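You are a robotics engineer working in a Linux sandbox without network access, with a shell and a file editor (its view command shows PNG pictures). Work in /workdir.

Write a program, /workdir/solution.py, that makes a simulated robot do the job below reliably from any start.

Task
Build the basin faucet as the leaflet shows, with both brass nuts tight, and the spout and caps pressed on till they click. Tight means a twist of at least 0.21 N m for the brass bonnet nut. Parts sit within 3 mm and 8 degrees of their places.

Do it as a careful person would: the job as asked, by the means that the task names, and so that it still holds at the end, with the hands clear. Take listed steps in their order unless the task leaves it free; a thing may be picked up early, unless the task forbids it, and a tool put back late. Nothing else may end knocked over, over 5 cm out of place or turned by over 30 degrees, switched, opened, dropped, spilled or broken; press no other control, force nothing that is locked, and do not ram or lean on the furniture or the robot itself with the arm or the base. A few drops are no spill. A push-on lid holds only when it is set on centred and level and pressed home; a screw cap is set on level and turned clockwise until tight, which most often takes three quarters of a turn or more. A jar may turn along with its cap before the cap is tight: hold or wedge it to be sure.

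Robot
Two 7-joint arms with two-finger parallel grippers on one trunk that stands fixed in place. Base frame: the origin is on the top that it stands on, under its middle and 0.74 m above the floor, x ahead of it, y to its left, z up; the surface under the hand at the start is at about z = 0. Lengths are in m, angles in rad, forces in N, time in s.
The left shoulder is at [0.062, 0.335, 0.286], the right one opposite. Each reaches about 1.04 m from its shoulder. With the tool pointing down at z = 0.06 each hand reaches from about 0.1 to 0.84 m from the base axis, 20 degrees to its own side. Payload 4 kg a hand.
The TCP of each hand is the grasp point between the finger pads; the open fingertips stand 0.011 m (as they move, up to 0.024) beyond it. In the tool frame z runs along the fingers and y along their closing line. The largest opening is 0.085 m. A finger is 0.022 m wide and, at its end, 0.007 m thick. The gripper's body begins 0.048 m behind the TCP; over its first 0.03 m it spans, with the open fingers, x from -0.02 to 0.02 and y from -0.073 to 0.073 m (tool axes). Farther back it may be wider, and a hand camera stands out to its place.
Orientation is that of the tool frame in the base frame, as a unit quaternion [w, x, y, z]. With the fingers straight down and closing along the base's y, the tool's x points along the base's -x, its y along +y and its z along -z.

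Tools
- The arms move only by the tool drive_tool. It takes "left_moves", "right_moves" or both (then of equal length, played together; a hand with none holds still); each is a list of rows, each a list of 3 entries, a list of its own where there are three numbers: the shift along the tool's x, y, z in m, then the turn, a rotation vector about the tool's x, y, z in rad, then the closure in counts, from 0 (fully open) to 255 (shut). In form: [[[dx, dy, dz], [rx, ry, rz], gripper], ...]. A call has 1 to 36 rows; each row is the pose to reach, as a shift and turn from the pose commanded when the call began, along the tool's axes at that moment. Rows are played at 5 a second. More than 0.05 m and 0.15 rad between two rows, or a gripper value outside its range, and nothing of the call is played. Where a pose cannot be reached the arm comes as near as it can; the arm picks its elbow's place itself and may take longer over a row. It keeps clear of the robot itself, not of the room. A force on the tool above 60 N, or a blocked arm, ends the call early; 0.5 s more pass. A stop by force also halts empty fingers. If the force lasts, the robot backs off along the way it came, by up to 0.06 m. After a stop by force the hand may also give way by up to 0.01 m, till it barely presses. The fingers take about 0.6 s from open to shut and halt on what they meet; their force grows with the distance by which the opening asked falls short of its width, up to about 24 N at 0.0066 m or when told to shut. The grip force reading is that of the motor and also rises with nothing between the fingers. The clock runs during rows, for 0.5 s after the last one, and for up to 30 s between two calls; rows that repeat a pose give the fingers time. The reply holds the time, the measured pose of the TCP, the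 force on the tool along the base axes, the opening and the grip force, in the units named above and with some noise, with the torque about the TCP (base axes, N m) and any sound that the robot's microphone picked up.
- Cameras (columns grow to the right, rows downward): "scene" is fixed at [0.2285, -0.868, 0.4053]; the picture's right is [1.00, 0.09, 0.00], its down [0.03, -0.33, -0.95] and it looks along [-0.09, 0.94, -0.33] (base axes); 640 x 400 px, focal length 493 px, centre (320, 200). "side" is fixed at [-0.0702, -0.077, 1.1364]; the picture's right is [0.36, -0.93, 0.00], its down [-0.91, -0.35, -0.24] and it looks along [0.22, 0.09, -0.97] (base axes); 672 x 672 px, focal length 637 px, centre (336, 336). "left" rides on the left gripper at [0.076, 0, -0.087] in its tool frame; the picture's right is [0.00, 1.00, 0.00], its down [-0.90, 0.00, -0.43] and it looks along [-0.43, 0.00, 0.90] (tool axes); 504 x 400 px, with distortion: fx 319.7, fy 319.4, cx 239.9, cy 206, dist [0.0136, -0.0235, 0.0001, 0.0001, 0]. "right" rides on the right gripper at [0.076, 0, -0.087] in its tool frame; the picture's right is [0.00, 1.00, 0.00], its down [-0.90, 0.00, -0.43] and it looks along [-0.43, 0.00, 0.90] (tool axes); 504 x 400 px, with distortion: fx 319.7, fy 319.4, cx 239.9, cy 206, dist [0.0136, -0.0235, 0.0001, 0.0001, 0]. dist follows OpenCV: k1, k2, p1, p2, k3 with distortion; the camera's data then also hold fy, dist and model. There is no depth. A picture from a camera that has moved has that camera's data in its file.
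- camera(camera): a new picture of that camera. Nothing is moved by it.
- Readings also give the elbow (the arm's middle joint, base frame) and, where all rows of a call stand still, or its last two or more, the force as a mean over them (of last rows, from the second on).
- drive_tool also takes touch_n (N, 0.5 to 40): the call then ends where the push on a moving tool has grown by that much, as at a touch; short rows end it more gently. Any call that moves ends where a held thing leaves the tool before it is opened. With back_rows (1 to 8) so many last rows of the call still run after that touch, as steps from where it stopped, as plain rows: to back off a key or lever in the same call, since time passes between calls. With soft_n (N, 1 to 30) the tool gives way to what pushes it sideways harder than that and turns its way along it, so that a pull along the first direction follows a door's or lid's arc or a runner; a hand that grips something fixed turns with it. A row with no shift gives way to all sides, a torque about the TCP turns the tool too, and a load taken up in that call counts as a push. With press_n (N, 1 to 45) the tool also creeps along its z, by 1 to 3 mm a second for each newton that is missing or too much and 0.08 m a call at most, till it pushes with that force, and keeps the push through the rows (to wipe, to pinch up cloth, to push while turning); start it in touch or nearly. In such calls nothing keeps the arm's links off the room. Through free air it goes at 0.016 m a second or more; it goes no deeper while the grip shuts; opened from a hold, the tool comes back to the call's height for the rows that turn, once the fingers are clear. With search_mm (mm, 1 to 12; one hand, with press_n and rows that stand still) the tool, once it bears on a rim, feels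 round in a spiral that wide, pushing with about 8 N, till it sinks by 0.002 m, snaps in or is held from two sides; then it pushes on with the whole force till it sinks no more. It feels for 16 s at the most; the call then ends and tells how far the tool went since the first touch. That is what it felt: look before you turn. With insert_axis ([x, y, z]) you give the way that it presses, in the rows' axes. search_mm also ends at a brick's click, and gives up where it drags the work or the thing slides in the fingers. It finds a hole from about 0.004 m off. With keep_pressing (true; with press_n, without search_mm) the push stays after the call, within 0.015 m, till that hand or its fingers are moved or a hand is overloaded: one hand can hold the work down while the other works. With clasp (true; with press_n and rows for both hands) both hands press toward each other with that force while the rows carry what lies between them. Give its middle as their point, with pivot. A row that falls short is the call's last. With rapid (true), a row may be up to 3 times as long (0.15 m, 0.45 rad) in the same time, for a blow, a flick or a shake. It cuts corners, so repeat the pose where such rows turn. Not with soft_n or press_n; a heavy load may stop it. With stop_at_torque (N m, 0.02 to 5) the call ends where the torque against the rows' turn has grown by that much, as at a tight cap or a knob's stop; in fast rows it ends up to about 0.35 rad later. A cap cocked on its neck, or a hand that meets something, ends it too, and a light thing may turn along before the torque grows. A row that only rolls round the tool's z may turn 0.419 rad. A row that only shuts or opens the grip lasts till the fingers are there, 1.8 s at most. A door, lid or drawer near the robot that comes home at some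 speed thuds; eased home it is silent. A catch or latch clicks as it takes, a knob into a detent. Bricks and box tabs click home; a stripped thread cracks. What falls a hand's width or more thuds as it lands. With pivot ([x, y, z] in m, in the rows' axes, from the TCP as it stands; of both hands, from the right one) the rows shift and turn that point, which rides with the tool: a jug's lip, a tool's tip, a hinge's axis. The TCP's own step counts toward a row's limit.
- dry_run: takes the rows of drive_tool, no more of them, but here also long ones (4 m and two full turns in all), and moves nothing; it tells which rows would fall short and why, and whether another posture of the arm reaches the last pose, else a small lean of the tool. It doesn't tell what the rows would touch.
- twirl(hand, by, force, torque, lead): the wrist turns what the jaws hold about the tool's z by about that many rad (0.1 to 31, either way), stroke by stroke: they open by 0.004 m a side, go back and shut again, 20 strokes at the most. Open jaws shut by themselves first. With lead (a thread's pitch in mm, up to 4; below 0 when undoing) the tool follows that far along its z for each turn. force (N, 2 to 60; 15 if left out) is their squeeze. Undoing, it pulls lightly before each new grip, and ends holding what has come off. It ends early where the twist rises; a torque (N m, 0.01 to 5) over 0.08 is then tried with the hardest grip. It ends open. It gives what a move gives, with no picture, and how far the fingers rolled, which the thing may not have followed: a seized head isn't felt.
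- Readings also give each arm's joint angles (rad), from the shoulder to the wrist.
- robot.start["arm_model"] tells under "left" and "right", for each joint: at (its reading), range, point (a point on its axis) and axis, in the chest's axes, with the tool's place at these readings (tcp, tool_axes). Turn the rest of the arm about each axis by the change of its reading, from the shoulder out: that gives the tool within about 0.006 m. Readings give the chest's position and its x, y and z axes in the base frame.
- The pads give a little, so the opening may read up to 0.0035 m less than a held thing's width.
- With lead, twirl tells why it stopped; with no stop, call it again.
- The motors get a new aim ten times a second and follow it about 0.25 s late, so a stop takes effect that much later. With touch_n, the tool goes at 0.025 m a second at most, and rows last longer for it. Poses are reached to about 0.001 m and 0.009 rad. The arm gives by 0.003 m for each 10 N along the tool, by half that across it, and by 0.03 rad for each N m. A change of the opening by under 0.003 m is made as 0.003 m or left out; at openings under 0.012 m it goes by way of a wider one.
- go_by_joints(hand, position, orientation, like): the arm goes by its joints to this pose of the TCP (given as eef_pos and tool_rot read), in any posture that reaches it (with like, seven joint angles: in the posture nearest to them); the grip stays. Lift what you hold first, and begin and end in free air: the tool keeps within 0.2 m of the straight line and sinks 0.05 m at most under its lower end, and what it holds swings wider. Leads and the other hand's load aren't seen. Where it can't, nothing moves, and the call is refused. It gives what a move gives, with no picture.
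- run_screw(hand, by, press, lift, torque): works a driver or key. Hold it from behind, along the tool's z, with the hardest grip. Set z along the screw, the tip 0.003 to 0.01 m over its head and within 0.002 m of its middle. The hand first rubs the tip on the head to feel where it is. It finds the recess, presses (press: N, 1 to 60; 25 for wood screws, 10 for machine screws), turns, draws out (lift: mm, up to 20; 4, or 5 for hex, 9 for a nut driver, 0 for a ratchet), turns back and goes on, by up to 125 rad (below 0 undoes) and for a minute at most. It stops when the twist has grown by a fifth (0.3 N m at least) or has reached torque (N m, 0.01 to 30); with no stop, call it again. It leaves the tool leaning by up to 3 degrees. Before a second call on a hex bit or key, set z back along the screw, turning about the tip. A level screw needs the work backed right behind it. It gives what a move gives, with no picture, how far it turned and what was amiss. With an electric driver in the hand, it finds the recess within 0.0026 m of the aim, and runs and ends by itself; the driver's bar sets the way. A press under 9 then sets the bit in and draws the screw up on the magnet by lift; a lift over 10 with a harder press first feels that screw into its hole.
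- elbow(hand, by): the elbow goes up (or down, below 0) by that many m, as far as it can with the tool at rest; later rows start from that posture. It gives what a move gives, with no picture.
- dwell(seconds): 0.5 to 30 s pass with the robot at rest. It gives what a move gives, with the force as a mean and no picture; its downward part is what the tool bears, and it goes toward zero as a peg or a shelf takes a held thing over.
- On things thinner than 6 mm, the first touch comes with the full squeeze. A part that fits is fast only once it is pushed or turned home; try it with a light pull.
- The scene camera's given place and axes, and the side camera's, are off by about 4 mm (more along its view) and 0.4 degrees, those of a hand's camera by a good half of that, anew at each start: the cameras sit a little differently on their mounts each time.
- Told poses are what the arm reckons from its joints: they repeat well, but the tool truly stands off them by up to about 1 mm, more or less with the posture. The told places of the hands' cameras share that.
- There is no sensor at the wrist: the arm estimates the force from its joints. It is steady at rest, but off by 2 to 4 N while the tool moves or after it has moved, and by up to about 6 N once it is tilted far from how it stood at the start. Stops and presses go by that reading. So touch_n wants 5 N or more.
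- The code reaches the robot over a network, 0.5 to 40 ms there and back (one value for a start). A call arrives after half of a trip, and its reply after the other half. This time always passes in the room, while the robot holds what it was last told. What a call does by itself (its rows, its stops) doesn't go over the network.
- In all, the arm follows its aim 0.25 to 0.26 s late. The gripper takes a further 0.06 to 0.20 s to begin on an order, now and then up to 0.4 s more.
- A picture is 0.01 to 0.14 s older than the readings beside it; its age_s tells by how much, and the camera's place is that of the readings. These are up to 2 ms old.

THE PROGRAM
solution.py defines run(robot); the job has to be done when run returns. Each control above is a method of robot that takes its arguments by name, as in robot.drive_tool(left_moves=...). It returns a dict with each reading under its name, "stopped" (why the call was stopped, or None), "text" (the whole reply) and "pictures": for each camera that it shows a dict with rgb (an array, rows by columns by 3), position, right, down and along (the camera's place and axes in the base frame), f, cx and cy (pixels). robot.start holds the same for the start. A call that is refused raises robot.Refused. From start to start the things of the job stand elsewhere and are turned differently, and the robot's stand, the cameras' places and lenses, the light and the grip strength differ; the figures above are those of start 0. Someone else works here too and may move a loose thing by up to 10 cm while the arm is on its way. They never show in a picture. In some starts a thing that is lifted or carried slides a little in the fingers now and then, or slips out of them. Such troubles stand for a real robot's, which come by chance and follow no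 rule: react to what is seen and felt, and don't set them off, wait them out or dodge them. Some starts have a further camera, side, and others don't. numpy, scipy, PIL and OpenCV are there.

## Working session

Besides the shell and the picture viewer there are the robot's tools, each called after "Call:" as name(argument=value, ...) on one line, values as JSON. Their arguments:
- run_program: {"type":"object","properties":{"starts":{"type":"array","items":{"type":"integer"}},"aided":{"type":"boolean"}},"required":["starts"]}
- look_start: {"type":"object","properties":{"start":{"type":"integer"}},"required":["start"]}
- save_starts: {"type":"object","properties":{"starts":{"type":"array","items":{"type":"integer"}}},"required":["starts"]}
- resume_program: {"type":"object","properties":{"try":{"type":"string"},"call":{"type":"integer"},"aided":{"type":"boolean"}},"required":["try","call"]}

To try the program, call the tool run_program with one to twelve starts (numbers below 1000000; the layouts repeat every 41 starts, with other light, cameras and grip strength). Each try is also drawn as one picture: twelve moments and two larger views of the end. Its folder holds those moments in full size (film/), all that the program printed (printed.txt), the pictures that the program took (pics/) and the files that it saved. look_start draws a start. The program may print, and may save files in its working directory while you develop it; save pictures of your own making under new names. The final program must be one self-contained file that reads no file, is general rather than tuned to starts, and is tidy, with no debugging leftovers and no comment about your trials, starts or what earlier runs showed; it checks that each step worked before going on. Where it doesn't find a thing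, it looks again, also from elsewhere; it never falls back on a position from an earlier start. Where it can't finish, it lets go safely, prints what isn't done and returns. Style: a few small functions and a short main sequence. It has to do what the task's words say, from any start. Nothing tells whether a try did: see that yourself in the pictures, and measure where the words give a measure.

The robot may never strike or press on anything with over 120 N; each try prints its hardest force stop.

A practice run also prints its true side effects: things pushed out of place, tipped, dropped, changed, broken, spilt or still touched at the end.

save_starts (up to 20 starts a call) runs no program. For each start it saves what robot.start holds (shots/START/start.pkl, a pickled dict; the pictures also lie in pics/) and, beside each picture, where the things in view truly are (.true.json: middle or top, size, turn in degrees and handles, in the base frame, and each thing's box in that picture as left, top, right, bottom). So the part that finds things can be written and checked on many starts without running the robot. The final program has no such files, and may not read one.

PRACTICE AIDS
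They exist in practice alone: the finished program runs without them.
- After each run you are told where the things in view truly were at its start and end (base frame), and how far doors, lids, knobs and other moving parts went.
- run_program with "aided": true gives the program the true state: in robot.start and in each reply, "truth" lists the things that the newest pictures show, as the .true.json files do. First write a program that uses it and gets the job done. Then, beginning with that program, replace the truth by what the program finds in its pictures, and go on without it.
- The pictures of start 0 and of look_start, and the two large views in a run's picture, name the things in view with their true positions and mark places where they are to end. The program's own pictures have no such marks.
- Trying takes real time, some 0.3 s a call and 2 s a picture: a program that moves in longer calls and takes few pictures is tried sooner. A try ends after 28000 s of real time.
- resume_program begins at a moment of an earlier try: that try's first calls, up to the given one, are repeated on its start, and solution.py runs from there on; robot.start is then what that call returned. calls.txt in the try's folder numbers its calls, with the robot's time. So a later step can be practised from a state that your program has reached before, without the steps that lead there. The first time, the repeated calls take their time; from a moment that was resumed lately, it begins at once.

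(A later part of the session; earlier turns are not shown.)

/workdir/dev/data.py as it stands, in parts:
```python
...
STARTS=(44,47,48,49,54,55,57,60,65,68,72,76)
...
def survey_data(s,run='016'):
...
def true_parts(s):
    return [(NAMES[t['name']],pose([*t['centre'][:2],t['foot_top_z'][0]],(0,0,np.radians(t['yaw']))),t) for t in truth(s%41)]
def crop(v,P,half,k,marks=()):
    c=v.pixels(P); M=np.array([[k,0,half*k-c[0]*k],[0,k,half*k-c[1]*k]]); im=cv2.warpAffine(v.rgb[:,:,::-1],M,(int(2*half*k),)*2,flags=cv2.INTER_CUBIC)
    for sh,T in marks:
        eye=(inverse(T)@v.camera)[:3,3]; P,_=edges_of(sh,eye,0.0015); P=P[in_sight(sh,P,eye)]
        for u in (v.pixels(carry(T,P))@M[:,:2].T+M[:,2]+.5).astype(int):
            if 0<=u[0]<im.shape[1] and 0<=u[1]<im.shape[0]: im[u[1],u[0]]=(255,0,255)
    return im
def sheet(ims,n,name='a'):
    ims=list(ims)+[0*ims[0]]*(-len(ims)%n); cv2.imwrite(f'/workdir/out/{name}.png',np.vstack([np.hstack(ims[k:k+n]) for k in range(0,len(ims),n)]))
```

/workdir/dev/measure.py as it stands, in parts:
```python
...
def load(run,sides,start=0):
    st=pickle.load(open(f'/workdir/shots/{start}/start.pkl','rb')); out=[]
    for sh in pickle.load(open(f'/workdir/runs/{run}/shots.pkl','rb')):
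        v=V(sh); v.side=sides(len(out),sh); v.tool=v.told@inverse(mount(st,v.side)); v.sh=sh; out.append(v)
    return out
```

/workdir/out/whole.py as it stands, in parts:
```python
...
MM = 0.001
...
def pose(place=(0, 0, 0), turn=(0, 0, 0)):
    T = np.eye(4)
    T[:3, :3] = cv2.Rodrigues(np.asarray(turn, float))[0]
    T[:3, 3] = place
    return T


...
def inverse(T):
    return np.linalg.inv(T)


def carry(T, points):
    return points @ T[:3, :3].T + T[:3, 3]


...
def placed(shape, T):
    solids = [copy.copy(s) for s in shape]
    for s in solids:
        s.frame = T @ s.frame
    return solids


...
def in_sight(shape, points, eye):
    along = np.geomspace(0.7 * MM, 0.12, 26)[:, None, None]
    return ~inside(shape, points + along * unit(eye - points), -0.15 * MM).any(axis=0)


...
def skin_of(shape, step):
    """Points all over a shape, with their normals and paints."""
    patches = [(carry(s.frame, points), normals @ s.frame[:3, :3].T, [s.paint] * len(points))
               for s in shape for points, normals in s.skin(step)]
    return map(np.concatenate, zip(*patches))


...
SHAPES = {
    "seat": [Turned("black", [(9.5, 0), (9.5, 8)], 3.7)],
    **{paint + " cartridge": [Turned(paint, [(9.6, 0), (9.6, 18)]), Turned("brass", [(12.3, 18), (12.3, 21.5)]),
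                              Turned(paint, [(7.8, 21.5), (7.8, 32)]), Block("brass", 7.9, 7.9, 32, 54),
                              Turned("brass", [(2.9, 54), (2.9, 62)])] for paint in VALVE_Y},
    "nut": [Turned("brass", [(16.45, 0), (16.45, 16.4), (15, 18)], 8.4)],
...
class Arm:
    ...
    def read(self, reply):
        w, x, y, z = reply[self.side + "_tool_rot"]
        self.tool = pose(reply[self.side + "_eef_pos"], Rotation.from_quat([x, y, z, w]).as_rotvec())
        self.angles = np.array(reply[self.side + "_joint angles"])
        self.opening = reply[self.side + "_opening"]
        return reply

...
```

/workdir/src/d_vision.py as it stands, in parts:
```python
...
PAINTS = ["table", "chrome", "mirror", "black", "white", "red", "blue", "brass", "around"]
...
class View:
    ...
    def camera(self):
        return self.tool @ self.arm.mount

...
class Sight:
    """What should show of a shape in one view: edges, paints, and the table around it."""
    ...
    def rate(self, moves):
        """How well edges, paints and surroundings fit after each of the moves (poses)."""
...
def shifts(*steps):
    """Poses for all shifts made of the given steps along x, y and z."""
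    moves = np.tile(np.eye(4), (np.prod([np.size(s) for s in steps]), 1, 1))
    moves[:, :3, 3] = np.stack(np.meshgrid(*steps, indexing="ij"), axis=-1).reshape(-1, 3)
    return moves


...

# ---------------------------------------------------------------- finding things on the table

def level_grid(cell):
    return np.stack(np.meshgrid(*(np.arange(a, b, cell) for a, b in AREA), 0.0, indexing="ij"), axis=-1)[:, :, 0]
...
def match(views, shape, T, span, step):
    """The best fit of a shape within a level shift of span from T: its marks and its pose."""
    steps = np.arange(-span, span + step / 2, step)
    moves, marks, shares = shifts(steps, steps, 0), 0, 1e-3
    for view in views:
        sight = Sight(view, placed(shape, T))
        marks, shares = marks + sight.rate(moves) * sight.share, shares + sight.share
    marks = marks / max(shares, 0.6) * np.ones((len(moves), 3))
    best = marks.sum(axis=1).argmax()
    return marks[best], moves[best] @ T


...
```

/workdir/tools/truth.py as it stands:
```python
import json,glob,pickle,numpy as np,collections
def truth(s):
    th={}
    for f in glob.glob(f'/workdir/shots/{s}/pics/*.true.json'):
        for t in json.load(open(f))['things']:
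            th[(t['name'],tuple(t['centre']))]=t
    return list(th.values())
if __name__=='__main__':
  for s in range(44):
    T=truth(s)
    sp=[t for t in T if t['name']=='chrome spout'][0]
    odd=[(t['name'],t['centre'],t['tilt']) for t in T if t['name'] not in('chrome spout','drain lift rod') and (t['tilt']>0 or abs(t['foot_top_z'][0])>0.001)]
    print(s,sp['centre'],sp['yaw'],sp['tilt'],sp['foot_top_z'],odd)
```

View /workdir/out/a.png

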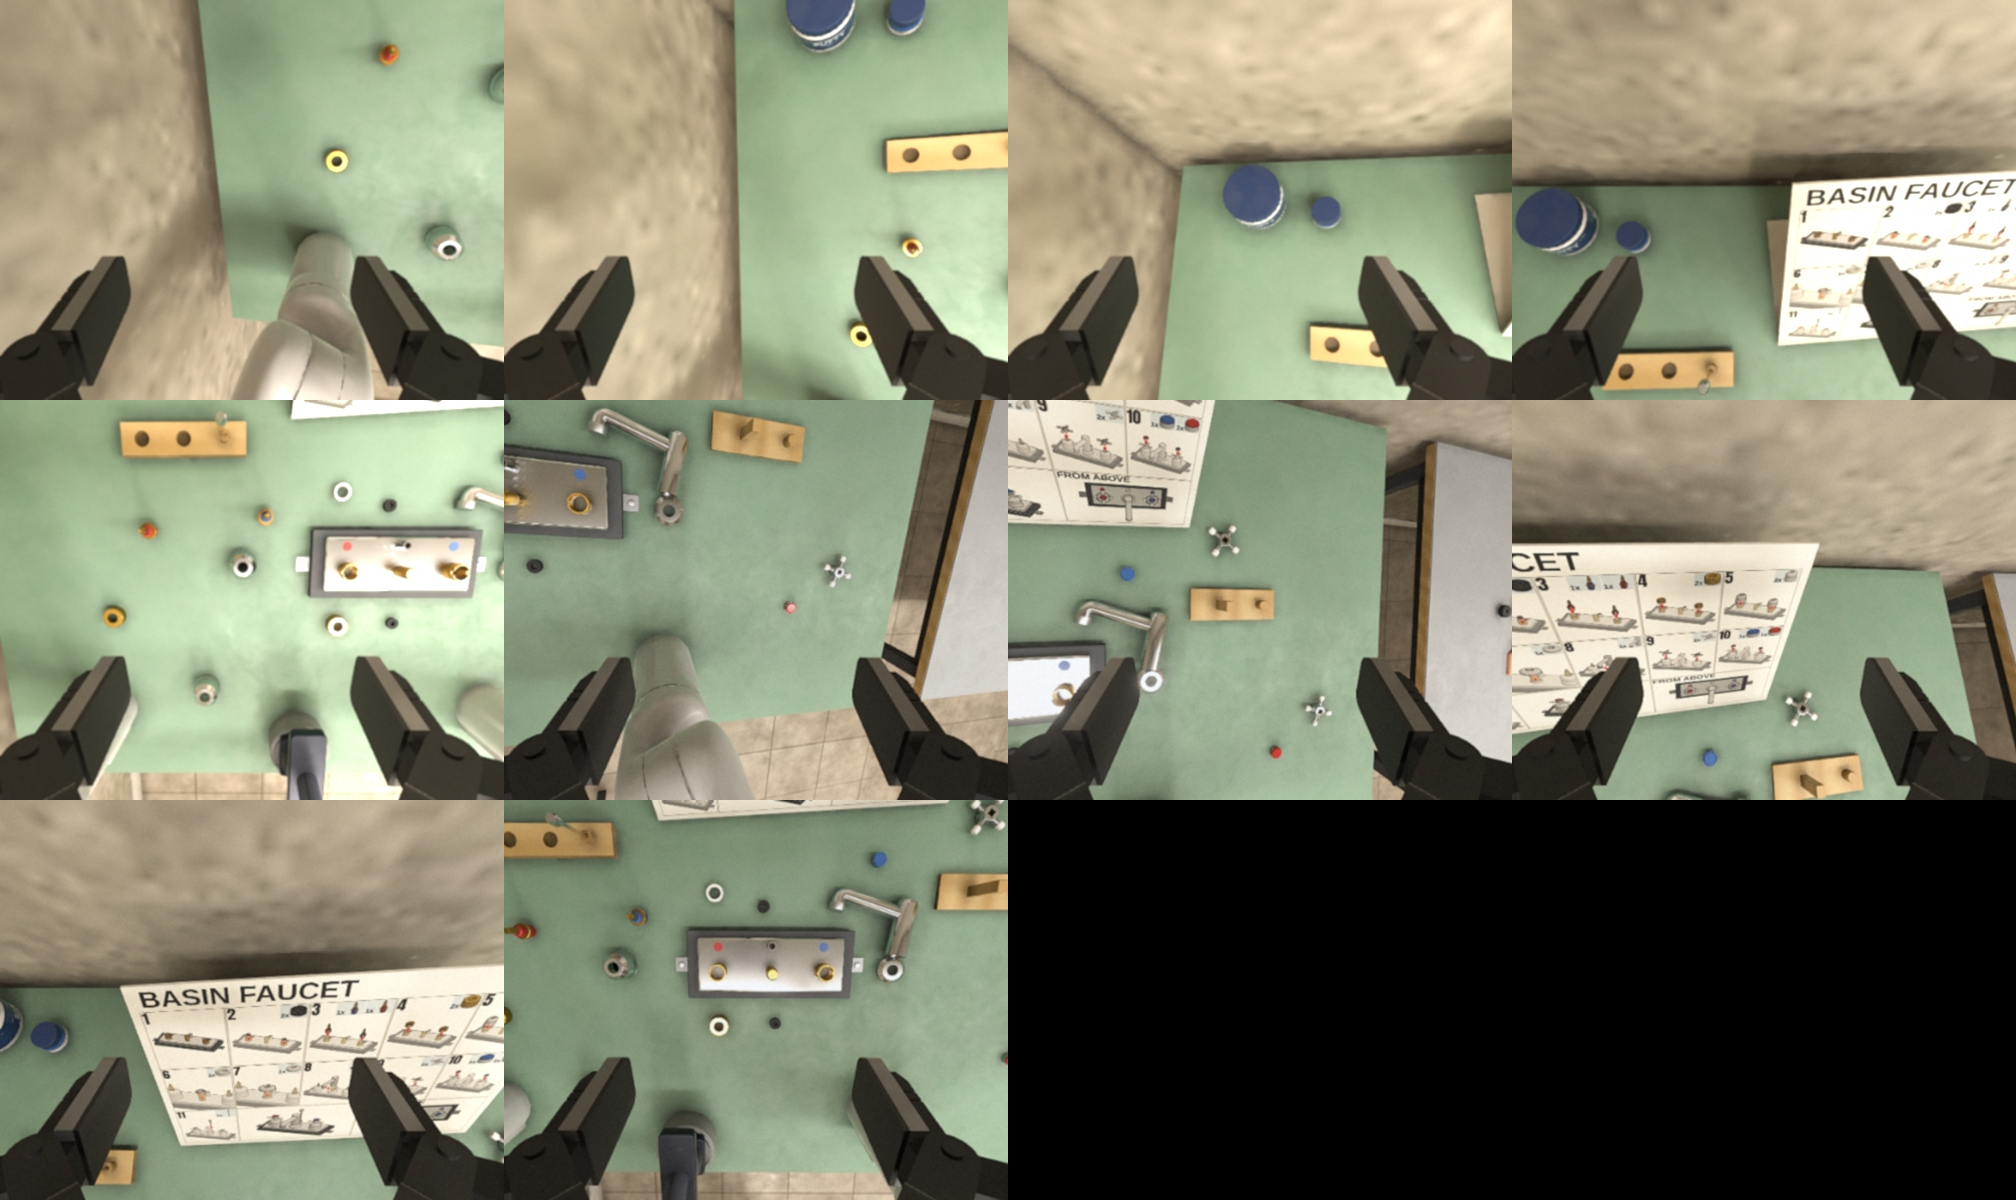

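```bash
cd /workdir && python - <<'E'
import re
s=open('src/d_vision.py').read()
i=s.index('\n\n# ---------------------------------------------------------------- finding things on the table')
open('src/d_vision.py','w').write(s[:i])
E
cat > src/e_finding.py <<'E'


# ---------------------------------------------------------------- finding things on the table

CELL = 2 * MM


class Plan:
    """A rectangle of the table as seen from straight above, in square cells."""

    def __init__(self, middle=(0.5, 0), half=(0.7, 0.95)):
        self.low, self.size = np.subtract(middle[:2], half), (np.multiply(half, (2, 2)) / CELL).astype(int)

    def cells(self, points):
        return tuple(np.rint(np.clip((points[:, :2] - self.low) / CELL, 0, self.size - 1)).astype(int).T)

    def places(self, cells):
        return np.column_stack([self.low + CELL * np.column_stack(cells), 0 * cells[0]])

    def drawn(self, view, image, height):
        """An image over a view, laid on the level plane at that height."""
        plane = [[0, CELL, self.low[0]], [CELL, 0, self.low[1]], [0, 0, height], [0, 0, 1]]
        return cv2.warpPerspective(image * view.clear, view.lens @ inverse(view.camera)[:3] @ plane,
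                                   self.size[::-1].tolist(), flags=cv2.WARP_INVERSE_MAP | cv2.INTER_LINEAR)

    def share(self, views, paint, height):
        """How well a paint fits at that height, as a mean of the views."""
        total, count = (sum(self.drawn(view, image(view), height).astype(np.float32) for view in views) for image in (
            lambda view: view.paints[..., PAINTS.index(paint)], lambda view: np.uint8(255)))
        return total / (count + 60)


def widened(image, by):
    return cv2.dilate(image, cv2.getStructuringElement(cv2.MORPH_ELLIPSE, (2 * round(by / CELL) + 1,) * 2))


def likely_poses(views, plan, shape, lay, yaws, count):
    """Where a shape, laid so and turned by one of the yaws, fits the plan views best."""
    skin, normals, paints = skin_of(placed(shape, lay), 1.2 * MM)
    top = (normals[:, 2] > 0.5) & in_sight(placed(shape, lay), skin, 9 * Z)
    patches = {paint: skin[top & (paints == paint)] for paint in set(paints[top])}
    shares = {paint: plan.share(views, paint, patch[:, 2].mean()) for paint, patch in patches.items()}
    around = plan.share(views, "around", skin[top, 2].mean())
    window = Plan((0, 0), CELL * (np.linalg.norm(skin[:, :2], axis=1).max() // CELL + 7))
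    best, best_yaw = np.zeros((2, *plan.size), np.float32)
    for yaw in yaws:
        fit, whole = 0, np.zeros(window.size, np.float32)
        for paint, patch in patches.items():
            stencil = 0 * whole
            stencil[window.cells(carry(pose(turn=yaw * Z), patch))] = 1
            fit, whole = fit + cv2.filter2D(shares[paint], -1, stencil), whole + stencil
        ring = widened(np.sign(whole), 10 * MM) - widened(np.sign(whole), 3 * MM)
        fit *= cv2.filter2D(around, -1, ring / ring.sum() / whole.sum())
        best_yaw[fit > best], best = yaw, np.maximum(fit, best)
    peaks = np.flatnonzero((best >= cv2.dilate(best, np.ones((9, 9)))) & (best > 0.1))
    cells = np.unravel_index(peaks[np.argsort(-best.flat[peaks])[:count]], best.shape)
    return [pose(place, yaw * Z) @ lay for place, yaw in zip(plan.places(cells), best_yaw[cells])]


def best_views(views, place, count=3):
    showing = [view for view in views if view.clear[view.cells(place)]]
    return sorted(showing, key=lambda view: np.linalg.norm(view.camera[:3, 3] - place))[:count]


def match(views, shape, T, span, step):
    """The best fit of a shape within a level shift of span from T: its marks and its pose."""
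    steps = np.arange(-span, span + step / 2, step)
    moves, marks, shares = shifts(steps, steps, 0), 0, 1e-3
    for view in views:
        sight = Sight(view, placed(shape, T))
        marks, shares = marks + sight.rate(moves) * sight.share, shares + sight.share
    marks = marks / max(shares, 0.6) * np.ones((len(moves), 3))
    best = marks.sum(axis=1).argmax()
    return marks[best], moves[best] @ T


def resting(shape, turn):
    """The pose of a shape that is turned so and lies on the table, its middle over the origin."""
    skin = next(skin_of(placed(shape, pose(turn=turn)), 2 * MM))
    return pose(-np.array([*(skin.min(axis=0) + skin.max(axis=0))[:2] / 2, skin[:, 2].min()]), turn)
E
cat >> dev/data.py <<'E'
def calibrated(s):
    arms,views=survey_data(s); m,body=pickle.load(open(f'/workdir/out/cal{s}.pkl','rb'))
    for k in arms: arms[k].mount=m[k]
    return arms,[v for v in views if v.opening>0.08],body
E
cd dev && cat > p2.py <<'E'
from data import *
for s in map(int,sys.argv[1:]):
    arms,views,body=calibrated(s); plan=Plan(); TP=true_parts(s); print('start',s)
    for kind,shape in SHAPES.items():
        t=time.time(); C=[]
        lays=[resting(shape,X*np.pi/2*k) for k in(1,-1)] if kind=='spout' else [pose(0.005*Z*(kind=='rod'))]
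        yaws=np.arange(24)*np.pi/12 if kind=='spout' else np.arange(6)*np.pi/12 if kind=='handle' else [0]
        for lay in lays: C+=likely_poses(views,plan,shape,lay,yaws,12)
        t1=time.time(); out=[]
        for k,T in enumerate(C):
            m,F=match(best_views(views,T[:3,3]),shape,T,.008,.002); P=carry(F,np.array([.052,0,.042])*(kind=='spout'))
            d,n=min((np.linalg.norm(np.array(t_['centre'][:2])-P[:2]),n) for n,_,t_ in TP)
            out.append((m.sum(),k,('*' if n==kind else n) if d<.02 else '-',m))
        out.sort(key=lambda o:-o[0])
        print(f'{kind:15s}{t1-t:4.1f} {time.time()-t1:4.1f}',*[f'{o[2]}#{o[1]}{o[3].round(2)}' for o in out[:4]])
E
python p2.py 57 44
```

```text
start 57
seat            0.3  0.1 *#0[0.55 0.79 0.98] *#1[0.55 0.65 0.97] -#3[0.15 0.92 0.6 ] -#2[0.13 0.85 0.69]
red cartridge   0.5  0.6 *#0[0.31 0.67 0.97] nut#1[0.19 0.55 0.72] -#2[0.08 0.5  0.63] -#8[0.22 0.63 0.35]
blue cartridge  0.5  0.5 red cartridge#3[0.31 0.5  0.97] *#7[0.31 0.49 0.98] nut#0[0.19 0.55 0.72] -#1[0.08 0.5  0.63]
nut             0.3  0.2 *#0[0.57 0.83 0.98] -#9[0.22 0.82 0.42] -#11[0.23 0.77 0.46] -#4[0.16 0.66 0.62]
cover           0.3  0.4 *#1[0.36 0.98 0.99] *#3[0.34 0.96 0.99] nut#4[0.26 0.84 0.99] collar#0[0.17 0.91 0.77]
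bushing         0.3  0.2 *#0[0.65 0.94 0.98] nut#1[0.41 0.89 0.56] -#4[0.35 0.52 0.72] -#2[0.1  0.93 0.48]
collar          0.3  0.3 *#0[0.37 0.98 0.81] nut#2[0.4  0.71 0.99] cover#1[0.25 0.79 0.98] cover#5[0.21 0.71 0.97]
spout           5.1  1.3 *#0[0.17 0.97 0.79] -#12[0.12 0.88 0.79] -#17[0.22 0.93 0.55] -#2[0.17 0.89 0.6 ]
handle          1.1  0.9 *#0[0.19 0.83 0.98] *#1[0.14 0.85 0.98] cover#6[0.13 0.42 0.79] -#8[0.01 0.6  0.65]
red cap         0.2  0.0 *#0[0.52 0.89 0.98] red cartridge#1[0.37 0.48 0.77]
blue cap        0.3  0.2 *#0[0.61 0.97 0.98] -#3[0.14 0.95 0.35] -#1[0.13 0.92 0.38] -#2[0.1  0.94 0.32]
rod             0.3  0.3 -#0[0.09 0.93 0.72] -#4[-0.04  0.82  0.94] -#7[-0.04  0.75  0.84] -#6[-0.05  0.89  0.68]
start 44
seat            0.3  0.2 *#1[0.55 0.92 0.97] *#0[0.51 0.9  0.97] -#2[0.07 0.82 0.85] -#3[0.15 0.94 0.64]
red cartridge   0.5  0.5 *#2[0.36 0.77 0.98] nut#0[0.15 0.49 0.78] -#6[0.06 0.49 0.73] -#5[0.09 0.49 0.6 ]
blue cartridge  0.4  0.5 nut#0[0.15 0.49 0.78] -#5[0.06 0.49 0.73] -#4[0.09 0.49 0.6 ] -#11[0.09 0.51 0.59]
nut             0.3  0.2 *#0[0.56 0.94 0.99] *#1[0.61 0.67 0.93] -#2[0.17 0.91 0.7 ] -#4[0.24 0.96 0.55]
cover           0.3  0.4 *#0[0.35 0.98 0.99] *#1[0.34 0.97 0.99] collar#2[0.21 0.87 0.98] -#5[0.07 0.86 0.88]
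bushing         0.3  0.2 *#0[0.68 0.88 0.97] -#1[0.08 0.93 0.41] -#2[0.05 0.91 0.36] -#11[0.12 0.94 0.25]
collar          0.3  0.3 *#0[0.38 0.94 0.99] cover#2[0.17 0.75 0.87] cover#1[0.14 0.77 0.85] -#5[0.07 0.66 0.87]
spout           3.9  1.0 *#0[0.2  0.92 0.83] -#13[0.11 0.72 0.91] -#12[0.1  0.79 0.81] -#1[0.1  0.64 0.91]
handle          0.9  0.6 *#0[0.16 0.87 0.99] *#1[0.14 0.81 0.94] cover#10[0.05 0.45 0.72] -#9[-0.02  0.72  0.51]
red cap         0.2  0.0 *#0[0.65 0.97 0.97] red cartridge#1[0.3  0.58 0.75]
blue cap        0.2  0.1 *#0[0.54 0.87 0.98] -#2[0.14 0.92 0.39] -#4[0.1  0.89 0.42] blue cartridge#8[0.27 0.4  0.72]
rod             0.2  0.2 -#0[0.09 0.79 0.97] bushing#1[0.14 0.88 0.73] -#8[0.03 0.9  0.74] -#4[0.01 0.71 0.9 ]
```

```bash
cd /workdir/dev && cat > p3.py <<'E'
from data import *
ims=[]
for s in STARTS[:8]:
    arms,views,body=calibrated(s)
    for kind in('red cartridge','blue cartridge','rod'):
        T=[T for n,T,t in true_parts(s) if n==kind][0]
        bv=best_views(views,T[:3,3]+Z*.03,4)
        for k in range(3):
            ims.append(crop(bv[k],T[:3,3]+Z*(.06 if kind=='rod' else .03),*((36,2.5) if kind=='rod' else (18,5))) if k<len(bv) else np.zeros((180,180,3),np.uint8))
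sheet(ims,9)
E
python p3.py
```

```text
(no output)
```

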